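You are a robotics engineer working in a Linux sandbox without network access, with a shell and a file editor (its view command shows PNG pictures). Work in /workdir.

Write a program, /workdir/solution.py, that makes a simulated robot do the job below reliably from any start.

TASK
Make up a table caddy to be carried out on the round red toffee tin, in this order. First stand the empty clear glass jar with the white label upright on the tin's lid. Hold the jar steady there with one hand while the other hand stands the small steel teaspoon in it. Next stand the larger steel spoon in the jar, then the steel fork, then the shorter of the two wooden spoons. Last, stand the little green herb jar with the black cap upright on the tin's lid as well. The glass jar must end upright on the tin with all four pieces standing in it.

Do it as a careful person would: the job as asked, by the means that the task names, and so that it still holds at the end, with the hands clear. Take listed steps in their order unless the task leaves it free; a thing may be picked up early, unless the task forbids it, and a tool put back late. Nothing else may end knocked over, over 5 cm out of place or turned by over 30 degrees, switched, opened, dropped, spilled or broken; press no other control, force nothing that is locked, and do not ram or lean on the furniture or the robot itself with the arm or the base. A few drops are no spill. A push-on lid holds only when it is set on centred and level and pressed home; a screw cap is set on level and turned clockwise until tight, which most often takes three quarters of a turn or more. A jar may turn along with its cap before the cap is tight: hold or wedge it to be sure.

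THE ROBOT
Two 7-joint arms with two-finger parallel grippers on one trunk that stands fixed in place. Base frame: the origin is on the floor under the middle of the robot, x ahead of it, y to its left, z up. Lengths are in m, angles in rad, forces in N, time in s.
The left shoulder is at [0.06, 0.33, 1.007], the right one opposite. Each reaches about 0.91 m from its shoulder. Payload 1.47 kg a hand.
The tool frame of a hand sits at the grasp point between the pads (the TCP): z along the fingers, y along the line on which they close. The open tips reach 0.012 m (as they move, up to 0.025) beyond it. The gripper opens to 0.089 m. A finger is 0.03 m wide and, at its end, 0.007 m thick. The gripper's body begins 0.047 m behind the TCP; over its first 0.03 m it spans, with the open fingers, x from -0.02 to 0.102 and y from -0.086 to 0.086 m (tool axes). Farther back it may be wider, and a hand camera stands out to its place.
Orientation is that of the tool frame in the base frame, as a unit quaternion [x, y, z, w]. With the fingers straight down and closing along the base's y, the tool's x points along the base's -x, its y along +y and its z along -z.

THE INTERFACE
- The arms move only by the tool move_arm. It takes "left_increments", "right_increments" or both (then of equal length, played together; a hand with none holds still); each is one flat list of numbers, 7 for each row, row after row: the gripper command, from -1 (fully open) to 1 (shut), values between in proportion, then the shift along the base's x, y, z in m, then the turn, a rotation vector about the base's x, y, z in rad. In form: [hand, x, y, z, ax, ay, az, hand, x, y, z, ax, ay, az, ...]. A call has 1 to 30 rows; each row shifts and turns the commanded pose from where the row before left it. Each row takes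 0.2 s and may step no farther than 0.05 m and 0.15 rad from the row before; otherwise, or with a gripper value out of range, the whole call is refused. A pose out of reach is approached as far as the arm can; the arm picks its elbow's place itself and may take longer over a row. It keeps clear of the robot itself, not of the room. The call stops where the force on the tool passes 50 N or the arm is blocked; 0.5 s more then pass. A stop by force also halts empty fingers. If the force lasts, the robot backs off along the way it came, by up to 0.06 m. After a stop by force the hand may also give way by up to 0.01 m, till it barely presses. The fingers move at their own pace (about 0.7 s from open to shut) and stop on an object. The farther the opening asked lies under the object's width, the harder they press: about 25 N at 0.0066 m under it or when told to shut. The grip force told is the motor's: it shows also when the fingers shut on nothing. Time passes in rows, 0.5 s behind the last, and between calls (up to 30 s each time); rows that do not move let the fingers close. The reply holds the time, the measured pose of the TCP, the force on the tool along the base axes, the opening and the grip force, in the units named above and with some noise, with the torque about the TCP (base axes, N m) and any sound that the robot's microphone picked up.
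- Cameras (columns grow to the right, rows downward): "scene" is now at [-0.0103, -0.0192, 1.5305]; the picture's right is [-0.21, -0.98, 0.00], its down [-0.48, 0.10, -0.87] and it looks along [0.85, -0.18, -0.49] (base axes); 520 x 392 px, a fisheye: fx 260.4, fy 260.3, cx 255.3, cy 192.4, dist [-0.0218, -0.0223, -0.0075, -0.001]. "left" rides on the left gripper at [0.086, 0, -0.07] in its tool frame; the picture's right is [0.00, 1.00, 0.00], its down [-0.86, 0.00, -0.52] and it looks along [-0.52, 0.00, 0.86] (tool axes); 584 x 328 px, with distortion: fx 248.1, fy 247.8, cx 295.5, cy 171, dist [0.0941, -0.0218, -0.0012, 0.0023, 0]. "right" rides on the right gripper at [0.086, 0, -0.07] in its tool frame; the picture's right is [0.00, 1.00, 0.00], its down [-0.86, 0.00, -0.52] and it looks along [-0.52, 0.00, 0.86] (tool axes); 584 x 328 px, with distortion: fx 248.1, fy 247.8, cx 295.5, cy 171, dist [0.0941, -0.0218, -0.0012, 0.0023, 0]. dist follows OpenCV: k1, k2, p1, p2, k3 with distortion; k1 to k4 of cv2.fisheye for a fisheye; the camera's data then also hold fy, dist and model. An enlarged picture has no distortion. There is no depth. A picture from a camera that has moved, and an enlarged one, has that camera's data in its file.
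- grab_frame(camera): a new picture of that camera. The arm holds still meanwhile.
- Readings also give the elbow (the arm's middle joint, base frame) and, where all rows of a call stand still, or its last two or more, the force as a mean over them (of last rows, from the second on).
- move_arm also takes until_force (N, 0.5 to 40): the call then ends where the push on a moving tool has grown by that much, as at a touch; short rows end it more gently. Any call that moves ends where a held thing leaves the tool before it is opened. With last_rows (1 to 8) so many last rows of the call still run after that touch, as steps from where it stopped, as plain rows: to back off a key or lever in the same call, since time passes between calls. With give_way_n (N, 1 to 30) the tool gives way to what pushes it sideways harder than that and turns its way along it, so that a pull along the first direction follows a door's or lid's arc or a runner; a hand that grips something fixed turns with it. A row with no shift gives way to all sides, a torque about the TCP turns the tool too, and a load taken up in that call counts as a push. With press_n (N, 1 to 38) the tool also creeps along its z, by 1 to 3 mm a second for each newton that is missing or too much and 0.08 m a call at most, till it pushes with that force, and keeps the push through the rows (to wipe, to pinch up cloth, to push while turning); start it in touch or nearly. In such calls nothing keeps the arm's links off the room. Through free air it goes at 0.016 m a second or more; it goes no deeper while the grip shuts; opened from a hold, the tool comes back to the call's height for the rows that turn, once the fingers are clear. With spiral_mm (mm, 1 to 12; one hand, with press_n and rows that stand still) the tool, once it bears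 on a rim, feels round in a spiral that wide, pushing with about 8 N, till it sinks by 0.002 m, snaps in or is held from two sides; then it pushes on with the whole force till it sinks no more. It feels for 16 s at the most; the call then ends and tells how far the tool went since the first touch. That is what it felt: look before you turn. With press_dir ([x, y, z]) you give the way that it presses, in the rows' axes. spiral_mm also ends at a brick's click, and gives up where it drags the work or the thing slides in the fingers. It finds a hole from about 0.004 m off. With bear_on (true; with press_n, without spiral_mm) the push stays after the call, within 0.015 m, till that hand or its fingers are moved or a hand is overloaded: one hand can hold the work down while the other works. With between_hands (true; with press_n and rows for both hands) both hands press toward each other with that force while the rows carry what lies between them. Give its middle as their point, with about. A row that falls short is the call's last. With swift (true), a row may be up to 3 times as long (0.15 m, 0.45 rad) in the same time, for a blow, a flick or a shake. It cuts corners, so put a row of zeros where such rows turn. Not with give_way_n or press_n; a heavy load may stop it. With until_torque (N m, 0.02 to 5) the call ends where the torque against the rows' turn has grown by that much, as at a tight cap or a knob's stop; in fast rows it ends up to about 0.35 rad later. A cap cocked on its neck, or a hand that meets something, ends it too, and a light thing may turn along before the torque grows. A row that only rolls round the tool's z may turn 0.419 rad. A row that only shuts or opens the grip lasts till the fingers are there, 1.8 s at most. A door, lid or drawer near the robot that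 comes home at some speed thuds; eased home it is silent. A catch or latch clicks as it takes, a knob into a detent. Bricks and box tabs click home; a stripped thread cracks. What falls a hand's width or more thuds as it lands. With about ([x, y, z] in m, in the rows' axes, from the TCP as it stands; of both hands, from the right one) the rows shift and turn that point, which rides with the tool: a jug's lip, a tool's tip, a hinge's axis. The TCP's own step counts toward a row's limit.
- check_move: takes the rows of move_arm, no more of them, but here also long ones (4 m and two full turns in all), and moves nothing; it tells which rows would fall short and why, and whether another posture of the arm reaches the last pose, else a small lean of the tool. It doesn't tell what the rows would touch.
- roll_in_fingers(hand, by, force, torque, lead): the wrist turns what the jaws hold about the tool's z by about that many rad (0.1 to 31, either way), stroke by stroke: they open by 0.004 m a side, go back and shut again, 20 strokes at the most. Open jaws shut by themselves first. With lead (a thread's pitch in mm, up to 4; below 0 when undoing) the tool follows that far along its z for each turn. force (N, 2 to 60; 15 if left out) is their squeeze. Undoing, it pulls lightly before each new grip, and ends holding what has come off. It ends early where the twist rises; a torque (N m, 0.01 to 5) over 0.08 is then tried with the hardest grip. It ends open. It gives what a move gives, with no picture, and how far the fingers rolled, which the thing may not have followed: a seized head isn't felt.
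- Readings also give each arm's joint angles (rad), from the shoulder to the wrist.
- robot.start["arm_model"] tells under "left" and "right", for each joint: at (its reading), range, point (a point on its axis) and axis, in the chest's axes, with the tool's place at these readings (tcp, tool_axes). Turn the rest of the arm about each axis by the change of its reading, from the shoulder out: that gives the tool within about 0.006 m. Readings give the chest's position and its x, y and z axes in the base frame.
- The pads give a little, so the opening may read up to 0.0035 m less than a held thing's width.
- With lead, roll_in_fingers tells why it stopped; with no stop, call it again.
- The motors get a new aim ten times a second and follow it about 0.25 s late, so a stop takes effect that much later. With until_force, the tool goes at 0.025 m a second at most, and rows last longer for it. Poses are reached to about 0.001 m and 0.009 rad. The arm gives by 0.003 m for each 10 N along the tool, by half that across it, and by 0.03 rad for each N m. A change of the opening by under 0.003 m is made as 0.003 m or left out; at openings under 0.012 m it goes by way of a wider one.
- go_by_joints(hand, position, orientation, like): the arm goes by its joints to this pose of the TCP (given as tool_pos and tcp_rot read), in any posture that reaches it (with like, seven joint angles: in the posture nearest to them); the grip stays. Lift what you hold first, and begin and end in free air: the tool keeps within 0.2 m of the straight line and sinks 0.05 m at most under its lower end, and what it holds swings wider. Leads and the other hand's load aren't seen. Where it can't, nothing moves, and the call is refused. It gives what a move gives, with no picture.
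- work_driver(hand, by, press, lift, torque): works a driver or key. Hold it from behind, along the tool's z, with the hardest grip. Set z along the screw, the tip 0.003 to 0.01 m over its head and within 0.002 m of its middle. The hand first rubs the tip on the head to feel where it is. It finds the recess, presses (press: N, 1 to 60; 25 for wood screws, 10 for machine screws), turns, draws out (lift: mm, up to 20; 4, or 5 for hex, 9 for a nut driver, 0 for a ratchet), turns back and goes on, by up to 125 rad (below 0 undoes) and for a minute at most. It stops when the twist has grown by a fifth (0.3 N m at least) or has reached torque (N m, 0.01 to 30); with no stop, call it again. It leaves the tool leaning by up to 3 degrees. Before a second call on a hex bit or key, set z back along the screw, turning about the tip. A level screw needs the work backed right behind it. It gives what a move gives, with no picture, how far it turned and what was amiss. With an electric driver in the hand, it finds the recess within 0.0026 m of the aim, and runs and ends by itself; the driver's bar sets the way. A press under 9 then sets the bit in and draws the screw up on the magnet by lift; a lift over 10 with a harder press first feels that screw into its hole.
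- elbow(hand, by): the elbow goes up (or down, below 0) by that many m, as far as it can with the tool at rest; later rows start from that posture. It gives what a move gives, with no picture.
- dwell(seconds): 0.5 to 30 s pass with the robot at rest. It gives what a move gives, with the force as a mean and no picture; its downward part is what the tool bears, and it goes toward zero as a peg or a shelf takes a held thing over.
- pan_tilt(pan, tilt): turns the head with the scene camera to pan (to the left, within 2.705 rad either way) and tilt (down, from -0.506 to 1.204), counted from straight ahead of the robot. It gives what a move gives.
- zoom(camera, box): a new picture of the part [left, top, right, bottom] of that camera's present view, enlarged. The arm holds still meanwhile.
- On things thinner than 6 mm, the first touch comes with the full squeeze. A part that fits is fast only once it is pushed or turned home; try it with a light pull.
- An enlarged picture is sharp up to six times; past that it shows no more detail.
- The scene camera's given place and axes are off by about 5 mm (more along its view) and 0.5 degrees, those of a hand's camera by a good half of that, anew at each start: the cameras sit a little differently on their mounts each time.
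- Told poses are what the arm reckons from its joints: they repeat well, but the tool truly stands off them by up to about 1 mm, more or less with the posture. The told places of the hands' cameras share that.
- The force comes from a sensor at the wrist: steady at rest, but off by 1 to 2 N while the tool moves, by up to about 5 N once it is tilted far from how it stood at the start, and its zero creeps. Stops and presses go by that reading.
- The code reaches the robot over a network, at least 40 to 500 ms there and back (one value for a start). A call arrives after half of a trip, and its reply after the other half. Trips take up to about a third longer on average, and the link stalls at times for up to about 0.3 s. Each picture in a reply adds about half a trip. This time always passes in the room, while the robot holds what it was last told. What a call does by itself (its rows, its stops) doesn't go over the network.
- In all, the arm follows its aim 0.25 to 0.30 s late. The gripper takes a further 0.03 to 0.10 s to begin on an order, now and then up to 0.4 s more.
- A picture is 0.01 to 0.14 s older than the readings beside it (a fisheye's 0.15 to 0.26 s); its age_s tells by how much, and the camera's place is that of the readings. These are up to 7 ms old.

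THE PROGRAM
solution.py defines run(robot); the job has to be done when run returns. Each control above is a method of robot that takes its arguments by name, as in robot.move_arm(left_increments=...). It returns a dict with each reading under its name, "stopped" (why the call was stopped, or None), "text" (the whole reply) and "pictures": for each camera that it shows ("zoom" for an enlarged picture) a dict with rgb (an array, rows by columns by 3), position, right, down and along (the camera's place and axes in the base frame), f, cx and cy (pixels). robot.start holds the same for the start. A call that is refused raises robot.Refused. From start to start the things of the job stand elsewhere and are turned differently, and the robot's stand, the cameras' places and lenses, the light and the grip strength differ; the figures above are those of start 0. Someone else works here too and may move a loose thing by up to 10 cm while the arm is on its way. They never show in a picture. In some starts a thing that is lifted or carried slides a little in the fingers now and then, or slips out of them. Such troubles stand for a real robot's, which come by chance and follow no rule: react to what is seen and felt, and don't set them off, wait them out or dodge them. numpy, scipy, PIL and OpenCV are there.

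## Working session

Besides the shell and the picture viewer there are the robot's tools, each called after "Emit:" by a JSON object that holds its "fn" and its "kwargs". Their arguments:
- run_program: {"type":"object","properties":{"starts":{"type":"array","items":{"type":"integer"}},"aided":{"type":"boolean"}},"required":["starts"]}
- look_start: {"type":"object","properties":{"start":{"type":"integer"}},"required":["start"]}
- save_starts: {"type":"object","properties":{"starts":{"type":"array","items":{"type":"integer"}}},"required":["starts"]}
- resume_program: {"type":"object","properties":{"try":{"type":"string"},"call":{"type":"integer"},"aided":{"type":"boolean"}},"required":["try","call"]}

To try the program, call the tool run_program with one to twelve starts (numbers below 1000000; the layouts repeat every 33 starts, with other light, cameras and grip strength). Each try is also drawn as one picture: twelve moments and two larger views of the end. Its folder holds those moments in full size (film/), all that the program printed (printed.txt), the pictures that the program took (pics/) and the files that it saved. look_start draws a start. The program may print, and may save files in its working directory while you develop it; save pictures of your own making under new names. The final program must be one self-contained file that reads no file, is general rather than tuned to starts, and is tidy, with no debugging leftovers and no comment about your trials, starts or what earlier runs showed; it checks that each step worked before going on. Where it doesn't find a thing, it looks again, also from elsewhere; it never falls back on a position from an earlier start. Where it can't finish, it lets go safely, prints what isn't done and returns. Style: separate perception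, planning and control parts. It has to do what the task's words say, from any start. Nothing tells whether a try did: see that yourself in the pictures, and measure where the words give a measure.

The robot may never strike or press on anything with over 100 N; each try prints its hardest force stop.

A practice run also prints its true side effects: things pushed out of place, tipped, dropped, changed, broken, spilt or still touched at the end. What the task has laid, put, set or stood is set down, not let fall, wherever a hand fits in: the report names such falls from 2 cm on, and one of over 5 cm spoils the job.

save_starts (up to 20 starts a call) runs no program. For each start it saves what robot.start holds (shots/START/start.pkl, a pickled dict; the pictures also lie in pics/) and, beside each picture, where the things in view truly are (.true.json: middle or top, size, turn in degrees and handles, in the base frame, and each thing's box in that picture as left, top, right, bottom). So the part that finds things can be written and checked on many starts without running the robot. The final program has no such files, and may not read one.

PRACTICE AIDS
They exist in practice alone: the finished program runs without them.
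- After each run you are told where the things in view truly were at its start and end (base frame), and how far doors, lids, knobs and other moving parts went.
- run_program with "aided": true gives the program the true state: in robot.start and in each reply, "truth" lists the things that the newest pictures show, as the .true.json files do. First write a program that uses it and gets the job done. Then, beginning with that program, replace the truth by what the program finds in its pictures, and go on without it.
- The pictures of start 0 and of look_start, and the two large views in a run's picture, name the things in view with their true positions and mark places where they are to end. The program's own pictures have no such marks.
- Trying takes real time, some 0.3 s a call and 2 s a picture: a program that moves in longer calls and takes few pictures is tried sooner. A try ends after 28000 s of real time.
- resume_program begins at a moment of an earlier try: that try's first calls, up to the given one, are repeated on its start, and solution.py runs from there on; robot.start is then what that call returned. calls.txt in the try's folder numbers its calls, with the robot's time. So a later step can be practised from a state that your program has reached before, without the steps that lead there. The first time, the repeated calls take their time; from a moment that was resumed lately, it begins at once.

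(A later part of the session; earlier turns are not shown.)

```bash
cd /workdir; cat src/b_see.py
```

```text
# ======================================================================================
# Perception: pictures and their layers
# ======================================================================================


def smooth(image, sigma):
    return cv2.GaussianBlur(image, (0, 0), sigma)


def ramp(values, low, high):
    return np.clip((values - low) / (high - low), 0.0, 1.0)


class View:
    """An enlarged, and so undistorted, picture with its camera."""

    def __init__(self, picture):
        self.place = np.array(picture["position"], float)
        self.axes = Rotation.from_matrix([picture["right"], picture["down"], picture["along"]]).as_matrix()
        self.focal, self.centre = picture["f"], np.array([picture["cx"], picture["cy"]], np.float32)
        self.scale = self.focal / (self.place[2] - WORKTOP)       # about so many pixels to a metre
        self.rgb = np.ascontiguousarray(picture["rgb"], np.uint8)
        self.colour = np.log(smooth(self.rgb.astype(np.float32), 0.7) + 8)
        pixels = self.colour[::4, ::4].reshape(-1, 3)
        lit = pixels[pixels.mean(1) > np.median(pixels.mean(1))]
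        self.white = np.median(lit[np.ptp(lit, axis=1) <= np.median(np.ptp(lit, axis=1))], axis=0)
        self.colour -= self.white
        self.box = self.earlier = None      # of a view from the head: its part of the whole, and one to compare with
        self.visible = np.ones(self.rgb.shape[:2], np.float32)
        self.drawings, self.layers = {}, {}

    def to_camera(self, points):
        return ((points - self.place) @ self.axes.T).astype(np.float32)

    def project(self, points):
        seen = self.to_camera(points)
        return seen[..., :2] * (self.focal / np.maximum(seen[..., 2:], 0.01)) + self.centre

    def shows(self, point, margin=0.0):
        half = np.array(self.visible.shape[::-1]) / 2
        return bool(np.all(np.abs(self.project(point) - half) < half + margin * self.scale))

    def without(self, *hulls, margin=0.002):
        """The same view, with what lies within the outline of each set of points left out of account."""
        view = copy(self)
        view.visible, view.layers = self.visible.copy(), {}
        for hull in hulls:
            if self.to_camera(hull)[:, 2].min() > 0.01:
                outline = cv2.convexHull(np.round(self.project(hull)).astype(np.int32))
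                cv2.fillConvexPoly(view.visible, outline, 0.0)
                cv2.polylines(view.visible, [outline], True, 0.0, max(5, int(2 * margin * self.scale)))
        return view

    def against(self, earlier):
        """The same view, to be compared with another earlier one."""
        view = copy(self)
        view.earlier, view.drawings, view.layers = earlier, {}, {}
        return view

    def drawn(self, draw):
        """What a function draws from the picture."""
        if draw not in self.drawings:
            self.drawings[draw] = draw(self)
        return self.drawings[draw]

    def layer(self, draw, blur):
        """The same where it is visible, blurred by a length, with the visibility as a last channel."""
        if (draw, blur) not in self.layers:
            layer = np.dstack([self.drawn(draw), np.ones_like(self.visible)]).astype(np.float32)
            self.layers[draw, blur] = smooth(layer * self.visible[..., None], max(blur * self.scale, 0.3))
        return self.layers[draw, blur]


def structure(view):
    """The direction of edges as a doubled angle, in which a step up counts like a step down, and their strength."""
    across, down = (cv2.Scharr(view.colour, -1, *order) / 32 for order in ((1, 0), (0, 1)))
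    parts = down ** 2 - across ** 2, -2 * across * down, down ** 2 + across ** 2
    return smooth(np.dstack([part.mean(2) for part in parts]), 0.8)


def edges(view, least=0.06):
    tensor = view.drawn(structure)
    return tensor[..., :2] / (tensor[..., 2:] + least ** 2)


def faint_edges(view):
    return edges(view, 0.025)


def busy(view):
    strength = view.drawn(structure)[..., 2]
    return strength / (strength + 0.1 ** 2)


def red(view):
    r, g, b = cv2.split(view.colour)
    return ramp(r - np.maximum(g, b), 0.1, 1.0) * ramp(g - b, 0.6, 0.3)


def green(view):
    r, g, b = cv2.split(view.colour)
    return ramp(g - b, 0.15, 0.45) * ramp(g - r, -0.2, -0.05)


def tan(view):
    r, g, b = cv2.split(view.colour)
    return ramp(r - b, 0.15, 0.45) * ramp(r - g, 0.6, 0.45) * ramp(r - g, 0.02, 0.1)


def coloured(view):
    return ramp(np.ptp(view.colour, axis=2), 0.15, 0.45)


def brightness(view):
    return view.colour.mean(2)


def dark(view):
    return ramp(view.colour.max(2), -0.4, -0.9)


def tinted(view):
    """Glass gives what lies behind it a slight cast of green."""
    tint = smooth(view.colour @ np.float32([-0.35, 1.0, -0.65]), 1.5)
    return ramp(tint, -0.03, 0.07) * (1 - view.drawn(coloured))


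def surface(view):
    """The picture without the things that are narrower than two fingers."""
    window = min(int(0.03 * view.scale), 60) * 2 + 1
    return np.log(cv2.medianBlur(view.rgb, window).astype(np.float32) + 8) - view.white


def odd(view):
    """How far a pixel's colour is from that of the surface round it."""
    change = view.colour - view.drawn(surface)
    return ramp(np.abs(change).max(2) + np.ptp(change, axis=2), 0.12, 0.6)


def off_worktop(view):
    """The worktop is light and grey, unlike the hob and what stands at the back."""
    base = view.drawn(surface)
    return np.maximum(ramp(np.ptp(base, axis=2), 0.15, 0.35), ramp(base.mean(2), -0.7, -1.0))


def changed(view):
    """Where the picture differs from the earlier one by more than grain and soft shadows."""
    now, then = (np.log(smooth(each.rgb.astype(np.float32), 1.0) + 25) for each in (view, view.earlier))
    change = now - then
    change -= np.median(change[::4, ::4], axis=(0, 1))
    return ramp(np.abs(change).max(2), 0.06, 0.2)


def cluttered(view):
    """Where there is something other than worktop, and has been from the start."""
    return view.drawn(off_worktop) * ramp(smooth(view.drawn(changed), 0.004 * view.scale), 0.25, 0.1)


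def in_sight(view):
    return np.ones_like(view.visible)


# ======================================================================================
# Perception: how the things look
# ======================================================================================


def resampled(line, count, measure=None):
    """Points at even steps along a line, by its own length or by that of its picture."""
    run = np.r_[0.0, np.cumsum(np.linalg.norm(np.diff(line if measure is None else measure, axis=0), axis=1))]
    return np.column_stack([np.interp(np.linspace(0.0, run[-1], count), run, part) for part in line.T])


def segments(*lines):
    """The steps of lines, each as its two ends."""
    return np.concatenate([np.stack([line[:-1], line[1:]], 1) for line in lines])


@lru_cache(maxsize=None)
def cutlery_parts(kind, count):
    def lines(span, points, share=1.0, margin=0.0):
        along = np.linspace(*span, count // points)
        half, height = kind.profile(along)
        return segments(*(np.stack([kind.length / 2 - along, side * (share * half + margin), height], -1) for side in (-1, 1)))

    end = kind.length
    head, handle = ((0.0, kind.neck), (kind.neck, end))[::-1 if kind.wooden else 1]
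    return {"handle": lines(handle, 4, 0.4), "handle edge": lines(handle, 4), "by the handle": lines(handle, 5, 1, 0.007),
            "head": lines(head, 5, 0.6), "head edge": lines(head, 4), "by the head": lines(head, 5, 1, 0.006),
            "neck": lines((kind.neck, kind.neck + 0.035), 10, 0.7), "tail": lines((end - 0.04, end - 0.005), 10, 0.7),
            "foot": lines((0.002, 0.016), 10, 0.6), "past the foot": lines((-0.03, -0.005), 10, 0, 0.003),
            "end": lines((end - 0.016, end - 0.002), 10, 0.6), "past the end": lines((end + 0.005, end + 0.03), 10, 0, 0.003),
            "body": lines((0.0, end), 4, 0.4), "round": lines((0.0, end), 4, 1, 0.016)}


@lru_cache(maxsize=None)
def vessel_parts(shape, count):
    def ring(height, share):
        return segments(shape.wall(height, np.linspace(0.0, 2 * np.pi, count)) * [share, share, 1.0])

    return {"rim": ring(shape.height, 0.99), "band": ring(shape.height, 0.9), "band edge": ring(shape.height, 0.79),
            "top": ring(shape.height, 0.66), "foot": ring(0.003, 0.95)}


def parts_of(view, thing, count):
    """The lines, on and round a thing, along which it is looked for, with about so many steps round it."""
    if isinstance(thing, Piece):
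        return {name: thing.to_base(part) for name, part in cutlery_parts(thing.kind, count).items()}
    wall = thing.hull(48)
    pixels = view.project(wall)
    corners = cv2.convexHull(pixels, returnPoints=False)[:, 0]
    corners = np.r_[corners, corners[0]]
    outline = resampled(wall[corners], count, pixels[corners])
    outward = np.cross(np.gradient(outline, axis=0), outline - view.place)
    outward /= np.maximum(np.linalg.norm(outward, axis=1, keepdims=True), 1e-12)
    axis = thing.on_axis(np.linspace(0.05, 0.6, 5) * thing.shape.height)
    beside = np.cross(thing.axes[:, 2], axis[2] - view.place)
    beside *= thing.shape.radius / max(np.linalg.norm(beside), 1e-9)
    return {**{name: thing.to_base(part) for name, part in vessel_parts(thing.shape, count).items()},
            **{name: segments(outline + out * outward)
               for name, out in (("inside", -0.007), ("outline", 0.0), ("just outside", 0.003), ("outside", 0.008))},
            "body": segments(*(axis + share * beside for share in (-0.75, -0.25, 0.25, 0.75)))}


# A cue is a part, a layer, a weight, and the layer's level there that speaks neither for nor against
# the thing. Where it names several parts, the weakest of them counts.
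SPOON_CUES = (("handle edge", faint_edges, 5, 0.59), ("head edge", faint_edges, 6, 0.34), ("head", busy, 19, 0.65),
              ("head edge, neck, tail", faint_edges, 20, 0.29), ("by the handle", odd, -4, 0.12),
              ("by the handle", faint_edges, -10, 0.18), ("past the end", busy, -16, 0.13),
              ("past the foot", busy, -4, 0.13), ("round", busy, -18, 0.13), ("round", faint_edges, -12, 0.06))
CUES = {
    TIN: (("band", red, 12, 0.5), ("top", red, -6, 0.3), ("band edge", edges, 4, 0.3), ("outline", edges, 4, 0.3)),
    GLASS: (("outline", faint_edges, 12, 0.4), ("just outside", faint_edges, -8, 0.1), ("rim", faint_edges, 7, 0.3),
            ("foot", faint_edges, 3, 0.1), ("inside", tinted, 4, 0.5), ("outside", tinted, -4, 0.4)),
    HERB: (("body", green, 8, 0.3), ("outside", green, -10, 0.1), ("top", dark, 4, 0.7), ("top", green, -4, 0.1),
           ("outline", edges, 8, 0.3), ("just outside", edges, -4, 0.1), ("rim", edges, 3, 0.2)),
    SALT: (("body", tan, 8, 0.5), ("outside", tan, -8, 0.2), ("top", tan, -6, 0.2), ("outline", edges, 10, 0.3),
           ("rim", edges, 6, 0.4)),
    TEASPOON: SPOON_CUES,
    SPOON: SPOON_CUES,
    FORK: (("handle edge", faint_edges, 3, 0.7), ("head edge", faint_edges, 12, 0.58), ("tail", odd, 13, 0.84),
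           ("head edge, neck, tail", faint_edges, 14, 0.57), ("foot", faint_edges, 7, 0.7), ("end", faint_edges, 6, 0.7),
           ("by the handle", odd, -7, 0.11), ("by the head", odd, -7, 0.07), ("past the end", odd, -10, 0.2),
           ("past the foot", odd, -9, 0.24), ("round", busy, -6, 0.1)),
    WOODEN_SPOON: (("handle edge", edges, 8, 0.3), ("head edge", edges, 8, 0.3), ("head", tan, 12, 0.5),
                   ("handle", tan, 12, 0.5), ("by the handle", tan, -12, 0.2), ("by the head", tan, -12, 0.2))}
NEWCOMER_CUES = {
    Vessel: (("inside", changed, 9, 0.25), ("just outside", changed, -6, 0.3), ("outside", changed, -3, 0.3)),
    Piece: (("handle", changed, 4, 0.7), ("head", changed, 4, 0.8))}


def cues_for(view, thing):
    """From a hand, which looks down, a lying piece should be in full sight. The head knows the
    worktop and the bare lid from the start: it sees what is new, and where there is no room to lie."""
    cues = CUES[thing.what]
    if view.box is None:
        return cues + (("body", in_sight, 8, 0.0),) * isinstance(thing, Piece)
    is_new = bool(thing.spot[2] == LID) or isinstance(thing, Piece) and thing.is_new
    return cues + NEWCOMER_CUES[type(thing)] * is_new + (("body", cluttered, -25, 0.0),) * thing.fallen


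# ======================================================================================
# Perception: finding the things
# ======================================================================================


def sampled(view, layer, points):
    """A layer's values at rows of points."""
    pixels = view.project(points)
    return cv2.remap(view.layer(layer, 0.001), pixels[..., 0], pixels[..., 1], cv2.INTER_LINEAR)[..., 0]


def means_along(view, steps, layer, shifts, blur):
    """A layer's mean along the steps of a line (for edges: of those that run its way), and how much
    of the line is visible, for each shift of it."""
    ends, moves = view.to_camera(steps), (shifts @ view.axes.T).astype(np.float32)
    points = ends.mean(1)
    zoom = np.float32(view.focal) / np.maximum(points[:, 2] + moves[:, 2:], 0.01)
    columns, rows = ((points[:, i] + moves[:, i:i + 1]) * zoom + view.centre[i] for i in (0, 1))
    samples = cv2.remap(view.layer(layer, blur), columns, rows, cv2.INTER_LINEAR)
    factors = np.zeros((*samples.shape[1:], 2), np.float32)
    factors[:, 0, 0] = factors[:, -1, 1] = 1.0
    if samples.shape[2] == 3:
        run = np.diff(ends[..., :2] / np.maximum(ends[..., 2:], 0.01), axis=1)[:, 0]
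        angle = 2 * np.arctan2(run[:, 1], run[:, 0])
        factors[:, 0, 0], factors[:, 1, 0] = np.cos(angle), np.sin(angle)
    return (samples.reshape(len(shifts), -1) @ factors.reshape(-1, 2)).T / len(steps)


def ratings(view, things, shifts, blur, count):
    """How much the picture speaks for each thing at each shift of it. What is hidden counts for nothing."""
    table = np.zeros((len(things), len(shifts)))
    for row, thing in zip(table, things):
        parts = parts_of(view, thing, count)
        for names, layer, weight, level in cues_for(view, thing):
            means = [means_along(view, parts[name], layer, shifts, blur) for name in names.split(", ")]
            row += weight * np.min([mean - level * visible for mean, visible in means], axis=0)
    return table


@lru_cache(maxsize=None)
def level_grid(reach, step):
    offsets = np.arange(-round(reach / step), round(reach / step) + 1) * step
    return np.array([(x, y, 0.0) for x in offsets for y in offsets])


class Fit(NamedTuple):
    rating: float
    thing: object


def best_of(fits):
    return max(fits, key=lambda fit: fit.rating, default=Fit(-np.inf, None))


def best_in(table, things, shifts):
    which, shift = np.unravel_index(table.argmax(), table.shape)
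    return Fit(float(table[which, shift]), shifted(things[which], shifts[shift]))


def refined(view, thing, reach=0.008, turning=True):
    """The best fit near a thing's place and yaw."""
    turns = np.linspace(-1.0, 1.0, 7) if thing.period and turning else np.zeros(1)
    swing = 0.1 if isinstance(thing, Piece) else 0.25
    for step, blur, share in ((0.002, 0.0012, 1.0), (0.001, 0.0006, 0.4), (0.0004, 0.0006, 0.15)):
        turned, shifts = [replace(thing, yaw=thing.yaw + turn) for turn in swing * share * turns], level_grid(reach, step)
        fit = best_in(ratings(view, turned, shifts, blur, 120), turned, shifts)
        thing, reach = fit.thing, 2 * step
    return fit


def telling(views, point, margin):
    """The views to judge a place by: the head's, and of the hands' the one from most nearly over it."""
    views = [view for view in views if view.shows(point, margin)]
    from_hands = sorted((view for view in views if view.box is None), key=lambda view: apart(view.place, point))
    return [view for view in views if view.box is not None] + from_hands[:1]


def confirmed(views, thing):
    """A thing's rating summed over the views, each of which may be off by a little, at its place in the best one."""
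    fits = [refined(view, thing) for view in telling(views, thing.spot, 0.05)]
    return Fit(sum(fit.rating for fit in fits), best_of(fits).thing or thing)


def peaks(table, things, shifts, count):
    """The best few fits of a table of turns by shifts, each better than its neighbours there."""
    side = round(len(shifts) ** 0.5)
    cube = table.reshape(-1, side, side)
    which, shift = np.nonzero((cube == maximum_filter(cube, (3, 5, 5), mode=("wrap", "nearest", "nearest"))).reshape(table.shape))
    return [Fit(float(table[which[i], shift[i]]), shifted(things[which[i]], shifts[shift[i]]))
            for i in np.argsort(-table[which, shift])[:count]]


def sightings(views, example, anchors):
    """The best fits of a thing, turned any way, in the squares round the anchors."""
    step, count = (0.1, 12) if isinstance(example, Piece) else (0.26, 4)
    shifts, rough = level_grid(0.06, 0.006), []
    for anchor in anchors:
        things = [replace(example, spot=anchor, yaw=yaw) for yaw in np.arange(0.0, max(example.period - step / 2, 0.01), step)]
        tables = [ratings(view, things, shifts, 0.002, 30) for view in telling(views, anchor, 0.03)]
        if tables:
            side = round(len(shifts) ** 0.5)
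            lenient = [maximum_filter(table.reshape(-1, side, side), (1, 3, 3)).reshape(table.shape) for table in tables]
            rough += peaks(0.7 * sum(lenient) + 0.3 * sum(tables), things, shifts, count // 2)
    return [confirmed(views, fit.thing) for fit in sorted(rough, key=lambda fit: -fit.rating)[:count]]


def squares(xs, ys):
    return [np.array([x, y, WORKTOP]) for x in xs for y in ys]


FRONT = squares((0.38, 0.5, 0.62), np.arange(-0.36, 0.4, 0.12))
ANYWHERE = squares((0.38, 0.5, 0.62, 0.74), np.arange(-0.48, 0.5, 0.12))
LEAST_RATING = {TIN: 4.0, SALT: 4.2, HERB: 5.5, GLASS: 3.0, TEASPOON: 3.0, SPOON: 8.0, FORK: 6.0, WOODEN_SPOON: 16.0}
LEAST_IN_ONE_VIEW = 1.0


def clashes(thing, others):
    """Whether a thing would have to be where another one is."""
    return any(np.mean(clearances(thing.inner_points(), other.posts()) < 0.002) > 0.15 for other in others)


def hulls(things):
    return [part for thing in things for part in thing.convex_parts()]


def level_with(others, spot):
    """What stands lower than a spot neither hides it nor is in the way."""
    return [thing for thing in others if thing.spot[2] >= spot[2]]


def leaving_out(views, others, spot):
    return [view.without(*hulls(level_with(others, spot))) for view in views]


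def search(views, example, anchors, others):
    """The fits of a thing apart from the others."""
    fits = sightings(leaving_out(views, others, anchors[0]), example, anchors)
    return [fit for fit in fits if not clashes(fit.thing, level_with(others, anchors[0]))]


def on_lid(others):
    """The square of the tin's lid, if the tin is among these things."""
    return [[at_height(thing.spot, LID)] for thing in others if thing.what is TIN]


def is_clear(fit):
    return fit.thing is not None and fit.rating >= LEAST_RATING[fit.thing.what]


def best_piece(views, kind, last, areas, others, tried):
    """The best fit of a piece in the areas or where it last lay. What has been tried in vain comes last."""
    def repeats(piece):
        return sum(agree(piece, other, 0.012) and abs(nearest_angle(piece.yaw - other.yaw, 0.0)) < 0.2 for other in tried)

    fits = [fit for anchors in areas for fit in search(views, last or Piece(kind, np.zeros(3), 0.0), anchors, others)]
    if last and not clashes(last, level_with(others, last.spot)):
        fits.append(confirmed(leaving_out(views, others, last.spot), replace(last, is_new=False)))
    return max(fits, key=lambda fit: (is_clear(fit), fit.rating - 3.0 * repeats(fit.thing)), default=best_of([]))


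def find_pieces(views, last, areas, others, tried):
    """The best fit of each kind of piece. The one that is least open to mistake is taken first and
    left out of the pictures, so that no piece passes for two."""
    def look_for(kind):
        return best_piece(views, kind, last[kind], areas[kind], others + taken, tried)

    found, taken = {}, []
    fits = {kind: look_for(kind) for kind in areas}
    while fits:
        kind = max(fits, key=lambda kind: (kind.wooden, fits[kind].rating))
        fit = fits.pop(kind)
        if fit.thing and clashes(fit.thing, level_with(taken, fit.thing.spot)):
            fits[kind] = look_for(kind)
        else:
            found[kind] = fit
            taken += [fit.thing] * is_clear(fit)
    return found


def find_rim(view):
    """Where, along most of the worktop's depth, the light worktop gives way to the dark hob."""
    ys = np.arange(-0.37, -0.11, 0.002)
    levels = np.median(sampled(view, brightness, np.reshape(squares(np.arange(0.45, 0.75, 0.005), ys), (-1, len(ys), 3))), axis=0)
    steps = np.convolve(levels, np.repeat([1.0, -1.0], 10), "valid")
    return Rim(np.array([0.6, ys[steps.argmax() + 10] - 0.001, WORKTOP]))


def has_moved(view, thing):
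    """Whether a vessel, which may be partly hidden, shows more clearly somewhere near than where it was."""
    nearby = best_of(sightings([view], thing, [thing.spot + corner for corner in level_grid(0.06, 0.06)[::2]]))
    return nearby.rating > max(refined(view, thing, 0.004).rating + 0.5, 1.0) and not agree(nearby.thing, thing, 0.008)


# ======================================================================================
# Perception: a piece in the fingers or in the jar
# ======================================================================================


def change_ratings(view, kind, spines):
    """How well what has changed in the picture matches a piece, for each of some middle lines (foot first)."""
    def level(points):
        return sampled(view, changed, points).mean(1)

    shares = np.linspace(0.03, 0.97, 24)
    knots = np.linspace(0.0, 1.0, spines.shape[1])
    line = np.array([np.interp(shares, knots, row) for row in np.eye(len(knots))]).T @ spines
    upward = (spines[:, -1:] - spines[:, :1]) / kind.length
    aside = np.cross(upward, line - view.place)
    aside *= (kind.profile(shares * kind.length)[0][:, None] + 0.007) / np.linalg.norm(aside, axis=2, keepdims=True)
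    end = upward * np.array([0.003, 0.006, 0.009, 0.012])[:, None]
    return (level(line) - (level(line + aside) + level(line - aside)) / 2
            + 0.3 * (level(spines[:, :1] + end) - level(spines[:, :1] - end)))


def fit_held(view, pose, kind, spine):
    """A held piece's middle line in the tool frame, from the change that it makes in a picture.
    It may have slid along itself, and swung about the pinch."""
    pinch = np.array([np.interp(0.0, spine[:, 0], part) for part in spine.T])
    upward = (spine[-1] - spine[0]) / kind.length
    best = np.zeros(2)
    for slide, swing in ((0.036, 1.5), (0.004, 0.05)):
        tries = best + np.array(list(product(np.linspace(-slide, slide, 19), np.linspace(-swing, swing, 101))))
        turns = Rotation.from_rotvec(tries[:, 1:] * [0.0, 1.0, 0.0]).as_matrix()
        spines = pinch + (spine - pinch + tries[:, :1, None] * upward) @ turns.swapaxes(1, 2)
        table = change_ratings(view, kind, pose.to_base(spines))
        choice = np.argmax(table - np.abs(tries) @ [2.0, 0.1])
        best = tries[choice]
    return Fit(float(table[choice]), spines[choice])


def newly_in_jar(view, kind, glass):
    """How much the picture's change looks like a piece that leans from the jar's floor out of its mouth."""
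    offsets = level_grid(0.03, 0.006)
    offsets = offsets[np.linalg.norm(offsets, axis=1) < 0.034]
    feet, mouths = (np.array(ends) for ends in zip(*product(glass.on_axis(0.005) + offsets, glass.on_axis(GLASS.height) + offsets)))
    upward = (mouths - feet) / np.linalg.norm(mouths - feet, axis=1, keepdims=True)
    return float(change_ratings(view, kind, np.stack([feet, feet + kind.length * upward], 1)).max())
```

```bash
cd /workdir; cat src/b_see2.py src/d_control.py
```

```text
# ======================================================================================
# Perception: the cameras
# ======================================================================================


def finger_lines(gap):
    """The outlines of the two finger tips as the hand's camera sees them, in the tool frame."""
    half, tip = gap / 2 + 0.0012, finger_reach(gap)
    line = np.array([(-0.015, half, tip - 0.034), (-0.015, half, tip - 0.0005), (0.015, half, tip - 0.0005),
                     (0.015, half + 0.007, tip), (0.015, half + 0.007, tip - 0.014), (0.015, half + 0.008, tip - 0.028)])
    return [resampled(line * [1, side, 1], 34) for side in (-1, 1)]


def finger_outlines(gap):
    """Points that enclose each finger with its links, in the tool frame."""
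    half, tip = gap / 2, finger_reach(gap)
    return [np.array([(x, side * (half + out), tip - back) for x in (-0.015, 0.015)
                      for out, back in ((0.0, 0.0), (0.008, 0.0), (0.0, 0.06), (0.03, 0.04))]) for side in (-1, 1)]


class HandCamera:
    """It sits a little off its told place; where it sees its own open fingers tells how far."""
    WHOLE, MIDDLE = [0, 0, 584, 328], [146, 82, 438, 246]
    OFFSETS = np.array(list(product(np.arange(-18, 19) * 0.0006, repeat=3)))

    def __init__(self):
        self.evidence = -20.0 * (self.OFFSETS ** 2).sum(1)

    def calibrate(self, view, point, axes, gap):
        steps = point + segments(*finger_lines(gap)) @ axes.T
        self.evidence += np.concatenate([means_along(view, steps, faint_edges, -part @ axes.T, 0.0006)[0]
                                         for part in np.array_split(self.OFFSETS, 4)])

    def view(self, picture, point, axes, gap, is_whole):
        view = View(picture)
        if is_whole and gap > FULL_OPENING - 0.002:
            self.calibrate(view, point, axes, gap)
        view.place = view.place + axes @ self.OFFSETS[self.evidence.argmax()]
        return view.without(*(point + outline @ axes.T for outline in finger_outlines(gap)))


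class Sight:
    """Takes the pictures, and keeps those of the present round."""
    SCANNED = np.array([(0.56, -0.15, WORKTOP + 0.03), (0.5, 0.25, WORKTOP)])

    def __init__(self, link):
        self.link = link
        self.cameras = {"left": HandCamera(), "right": HandCamera()}
        self.whole = self.head_error = None
        self.first_views = [None] * len(self.SCANNED)
        self.head_views, self.hand_views = [], []
        self.lid_view = None

    def turn_head(self):
        self.link.call("pan_tilt", pan=0.0, tilt=0.8)
        self.whole = self.link.call("grab_frame", camera="scene")["pictures"]["scene"]

    def zoom(self, camera, box):
        return self.link.call("zoom", camera=camera, box=[int(side) for side in box])["pictures"]["zoom"]

    def close_up(self, point, half, earlier=None):
        """The head's view of a square round a point, to be compared with an earlier one if that is of the same place."""
        whole = self.whole
        seen = np.array([whole["right"], whole["down"], whole["along"]]) @ (point - whole["position"])
        aside, distance = max(np.hypot(*seen[:2]), 1e-9), np.linalg.norm(seen)
        pixel = [whole["cx"], whole["cy"]] + whole["f"] * np.arcsin(aside / distance) * seen[:2] / aside
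        box = np.tile(pixel, 2) + whole["f"] * half / distance * np.array([-1, -1, 1, 1])
        same = earlier is not None and np.abs(box - earlier.box).max() < 3
        box = earlier.box if same else np.clip(box, 0, whole["rgb"].shape[1::-1] * 2)
        view = View(self.zoom("scene", box))
        view.box, view.earlier = box, earlier if same else view
        if self.head_error is not None:
            view.axes = view.axes @ self.head_error.T
        return view

    def align_head(self, as_seen, truly):
        """The head's camera is a little off its told axes; a point that a hand has seen too tells how far."""
        rays = [(point - self.whole["position"]) / np.linalg.norm(point - self.whole["position"]) for point in (as_seen, truly)]
        self.head_error = Rotation.from_rotvec(np.cross(*rays)).as_matrix()

    def scan(self):
        """Begin a round with new views of the worktop from the head."""
        self.head_views = [self.close_up(point, 0.27, first) for point, first in zip(self.SCANNED, self.first_views)]
        self.first_views = [view.earlier for view in self.head_views]
        self.hand_views = []

    def hand_view(self, arm, box=HandCamera.WHOLE):
        picture = self.zoom(arm.side, box)
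        return self.cameras[arm.side].view(picture, arm.reading("tool_pos"), arm.measured_axes, arm.gap,
                                           is_whole=box is HandCamera.WHOLE)

    def look_with(self, arm):
        self.hand_views.append(self.hand_view(arm))

    def has_been_over(self, spot):
        return any(apart(view.place, spot) < 0.06 for view in self.hand_views)

    def look_at_lid(self, tin):
        """A new close view of the lid and the room over it, to be compared with the first one of the tin at this place."""
        self.lid_view = self.close_up(tin.on_axis(0.24), 0.19, self.lid_view and self.lid_view.earlier)
        return self.lid_view

    def vessel(self, shape, others, fallen=False):
        """A vessel on the worktop or the lid, or None. It is taken to be upright unless it may have
        fallen. Clear glass is too faint for the head to find on the worktop."""
        views = self.hand_views + self.head_views * (shape is not GLASS)
        places = [(views, FRONT if shape is HERB and not fallen else ANYWHERE)]
        if shape in (GLASS, HERB):
            places += [([*self.hand_views, self.lid_view], lid) for lid in on_lid(others)]
        fit = best_of(fit for (views, anchors), lying in product(places, {False, fallen})
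                      for fit in search(views, Vessel(shape, np.zeros(3), 0.0, lying), anchors, others))
        return fit.thing if is_clear(fit) else None

    def pieces(self, wanted, last, vessels, anywhere, tried):
        """The best fits of the wanted piece and of those that are not where they last lay (None if never seen)."""
        views, stayed, areas = self.head_views + self.hand_views, [], {}
        for kind, piece in last.items():
            if kind is wanted and anywhere:
                areas[kind] = [ANYWHERE, *on_lid(vessels)]
            elif piece is None:
                areas[kind] = [FRONT]
            elif kind is not wanted and confirmed(leaving_out(views, vessels, piece.spot), piece).rating > -4.0:
                stayed.append(piece)
            else:
                areas[kind] = [list(at_height(piece.spot, WORKTOP) + level_grid(0.11, 0.11)), *on_lid(vessels)]
        return find_pieces(views, last, areas, vessels + stayed, tried)

    def bears_out(self, fit, vessels):
        """Whether a piece's fit is clear, and a hand's camera shows the piece too."""
        return (is_clear(fit)
                and confirmed(leaving_out(self.hand_views, vessels, fit.thing.spot), fit.thing).rating > LEAST_IN_ONE_VIEW)

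    def close_look(self, arm, thing, others, from_above=False):
        """The thing as the hand's camera sees it close to where it was, or None. Only a look from
        above tells a vessel's yaw."""
        view = self.hand_view(arm, HandCamera.MIDDLE if from_above and thing.what is GLASS else HandCamera.WHOLE)
        reach = 0.03 if thing.what is TIN else 0.02
        if isinstance(thing, Piece):
            fit = refined(*leaving_out([view], others, thing.spot), thing, reach)
        else:
            turns = (0.0, np.pi / 4) if from_above and thing.period == np.pi / 2 else (0.0,)
            fit = best_of(refined(view, replace(thing, yaw=thing.yaw + turn), reach, from_above) for turn in turns)
        return fit.thing if fit.rating > LEAST_IN_ONE_VIEW and agree(fit.thing, thing, reach - 0.003) else None

    def on_lid_now(self, jar, arms):
        """A jar as the newest view of the lid shows it, past the hands, or None."""
        view = self.lid_view.without(*(arm.pose.to_base(hand_points(arm.opening)) for arm in arms))
        fit = refined(view, jar, 0.06)
        return fit.thing if fit.rating > 0.0 else None

    def open_worktop(self, things):
        """A test for whether the head sees bare worktop, or one of the things, at and a little in front of each point."""
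        views = [view.without(*hulls(things), margin=0.014) for view in self.head_views]

        def is_free(points):
            points = np.stack([points, points - [0.035, 0.0, 0.0]], 1)
            return np.max([sampled(view, off_worktop, points).max(1) for view in views], axis=0) < 0.5

        return is_free

# ======================================================================================
# Control
# ======================================================================================

EMPTY_GAP = 0.0015        # fingers that read less than this hold nothing


class Outcome(Enum):
    DONE = "arrived"
    TOUCHED = "met something"
    LOST = "lost its load"
    FAILED = "was stopped or fell short"


class Setback(Exception):
    """A step went wrong in a way that a fresh look and another go may mend."""


class NoWay(Setback):
    """No route was found."""


class Link:
    """The robot's controls, and its newest readings."""

    def __init__(self, robot):
        self.robot, self.readings = robot, dict(robot.start)

    def call(self, control, **arguments):
        try:
            reply = getattr(self.robot, control)(**arguments)
        except self.robot.Refused as refusal:
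            raise Setback(f"{control} was refused: {refusal}") from refusal
        self.readings.update(reply)
        return reply


class Arm:
    REST_JOINTS = np.array([0.0, -0.8, 0.0, 2.2, 0.0, 1.4, 0.0])

    def __init__(self, link, side):
        self.link, self.side = link, side
        self.sign = 1 if side == "left" else -1
        self.chain = Chain(link.readings, side)
        self.rest = Pose(np.array([0.33, self.sign * 0.42, WORKTOP + 0.24]), 0.0, 0.3)
        self.rest_joints = self.chain.solve(self.REST_JOINTS, self.rest, rounds=40)
        self.opening = FULL_OPENING
        self.trail = []           # the poses passed since it took its load; empty without a load
        self.way_out = None       # the shift that gets it out of a tight place
        self.clear_height = 0.0   # how high it then has to rise to be clear of a jar
        self.pose = self.rest
        self.take_measured_pose()
        self.find_winding()

    def reading(self, name):
        return np.array(self.link.readings[f"{self.side}_{name}"], float)

    @property
    def joints(self):
        return self.reading("joint angles")

    @property
    def gap(self):
        return float(self.reading("finger_gap"))

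    @property
    def measured_axes(self):
        return Rotation.from_quat(self.reading("tcp_rot")).as_matrix()

    @property
    def is_parked(self):
        return self.miss(self.rest) < 0.012 and np.abs(self.joints - self.rest_joints).max() < 0.45

    def take_measured_pose(self):
        _, across, fingers = self.measured_axes.T
        azimuth = nearest_angle(np.arctan2(across[0], -across[1]), self.pose.azimuth)
        self.pose = Pose(self.reading("tool_pos"), azimuth, np.arctan2(fingers @ heading(azimuth), -fingers[2]))

    def find_winding(self):
        """Count the azimuth so that turning back to zero unwinds the wrist."""
        def strain(pose):
            joints = self.chain.follow(self.joints, [pose, self.rest])
            return np.inf if joints is None else np.abs(joints - self.rest_joints).max()

        turned = [replace(self.pose, azimuth=self.pose.azimuth + turns * 2 * np.pi) for turns in (0, -1, 1)]
        self.pose = min(turned, key=strain)

    def send(self, rows, **options):
        grip = float(np.clip(1 - 2 * self.opening / FULL_OPENING, -1, 1))
        numbers = [float(number) for row in rows for number in (grip, *row)]
        return self.link.call("move_arm", **{f"{self.side}_increments": numbers}, **options)["stopped"]

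    def set_opening(self, opening):
        if opening != self.opening:
            self.opening, self.trail = opening, []
            self.send([np.zeros(6)])

    def move(self, *route, step=ROW_STEP, **options):
        """Go through the poses; the options are those of move_arm."""
        poses = steps_along([self.pose, *route], step)
        if np.linalg.norm(turn_between(self.measured_axes, self.pose.axes)) > 0.02:
            poses.insert(0, self.pose)
        for first in range(0, len(poses), 30):
            outcome = self.run_rows(poses[first:first + 30], options)
            if outcome is not Outcome.DONE:
                return outcome
        return Outcome.DONE

    def rows_through(self, poses):
        point, axes, rows = self.reading("tool_pos"), self.measured_axes, []
        for pose in poses:
            turn = turn_between(axes, pose.axes)
            turn *= min(1.0, 0.148 / max(np.linalg.norm(turn), 1e-9))
            rows.append(np.r_[pose.point - point, turn])
            point, axes = pose.point, Rotation.from_rotvec(turn).as_matrix() @ axes
        return rows

    def run_rows(self, poses, options):
        stopped = self.send(self.rows_through(poses), **options) or ""
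        nearest = int(np.argmin([self.miss(pose) for pose in poses]))
        self.pose, outcome = poses[nearest], Outcome.DONE
        if stopped:
            outcome = Outcome.TOUCHED if "as much as was asked" in stopped else Outcome.FAILED
        elif np.linalg.norm(self.reading("tool_pos") - poses[-1].point) > 0.006 or self.miss(poses[-1]) > 0.012:
            outcome = Outcome.FAILED
        else:
            self.pose = poses[-1]
        if outcome is not Outcome.DONE:
            self.take_measured_pose()
        if self.trail and ("left the tool" in stopped or self.gap < EMPTY_GAP):
            self.trail, outcome = [], Outcome.LOST
        elif self.trail:
            self.trail += [*poses[:nearest], self.pose]
        return outcome

    def miss(self, pose):
        """How far the hand is from a pose; a turn counts as at a hand's breadth from the TCP."""
        return float(np.linalg.norm(pose.point - self.reading("tool_pos"))
                     + 0.1 * np.linalg.norm(self.measured_axes - pose.axes))

    def go(self, *route, **options):
        """A move that has to arrive."""
        outcome = self.move(*route, **options)
        if outcome is not Outcome.DONE:
            raise Setback(f"the {self.side} hand {outcome.value}")

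    def creep(self, *route):
        """A slow move among things that has to arrive without a touch."""
        self.go(*route, step=0.02, until_force=5.0)

    def feel(self, *route, force=3.0):
        """A slow move that ends at the first touch; tells whether there was one."""
        outcome = self.move(*route, step=0.02, until_force=force)
        if outcome in (Outcome.LOST, Outcome.FAILED):
            raise Setback(f"the {self.side} hand {outcome.value}")
        return outcome is Outcome.TOUCHED

    def raise_elbow(self):
        """With the hand level and low, the elbow tends to sink toward the worktop."""
        rise = WORKTOP + 0.34 - self.reading("elbow")[2]
        if rise > 0.03:
            self.link.call("elbow", hand=self.side, by=float(rise))

    def take(self, least, most, what):
        """Shut the fingers on a thing of a known width."""
        opening = self.opening
        self.set_opening(0.0)
        if not least <= self.gap <= most:
            self.set_opening(opening)
            raise Setback(f"the fingers did not close on the {what}")
        self.trail = [self.pose]

    def let_go(self):
        self.set_opening(min(self.gap + 0.018, FULL_OPENING))

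    def put_back(self):
        """Take the load back the way it came and set it down by touch."""
        start, way = self.trail[0], self.trail[:0:-1]
        if any(pose.point[2] > start.point[2] + 0.003 for pose in way):
            self.way_out = None
            self.move(*(pose.at(max(pose.point[2], start.point[2] + CARRY_GAP)) for pose in way), step=0.02)
        if self.trail and len(way):
            self.move(self.pose.at(min(self.pose.point[2], start.point[2]) - 0.01), step=0.02, until_force=5.0)
        self.let_go()

    def park(self):
        """Put down any load, rise clear of the things and take up the rest posture."""
        if self.trail:
            self.put_back()
        if self.way_out is not None:
            self.move(self.pose.moved(self.way_out), step=0.012)
            self.way_out = None
        if self.miss(self.rest) > 0.012:
            height, self.clear_height = max(TRAVEL, self.clear_height), 0.0
            if self.pose.point[2] < height - 0.005:
                self.move(self.pose.at(height), step=0.02)
            self.move(*plan_return(self))
        if not self.is_parked:
            self.link.call("go_by_joints", hand=self.side, position=self.rest.point.tolist(),
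                           orientation=Rotation.from_matrix(self.rest.axes).as_quat().tolist(),
                           like=self.rest_joints.tolist())
            self.pose = self.rest
            self.take_measured_pose()
```

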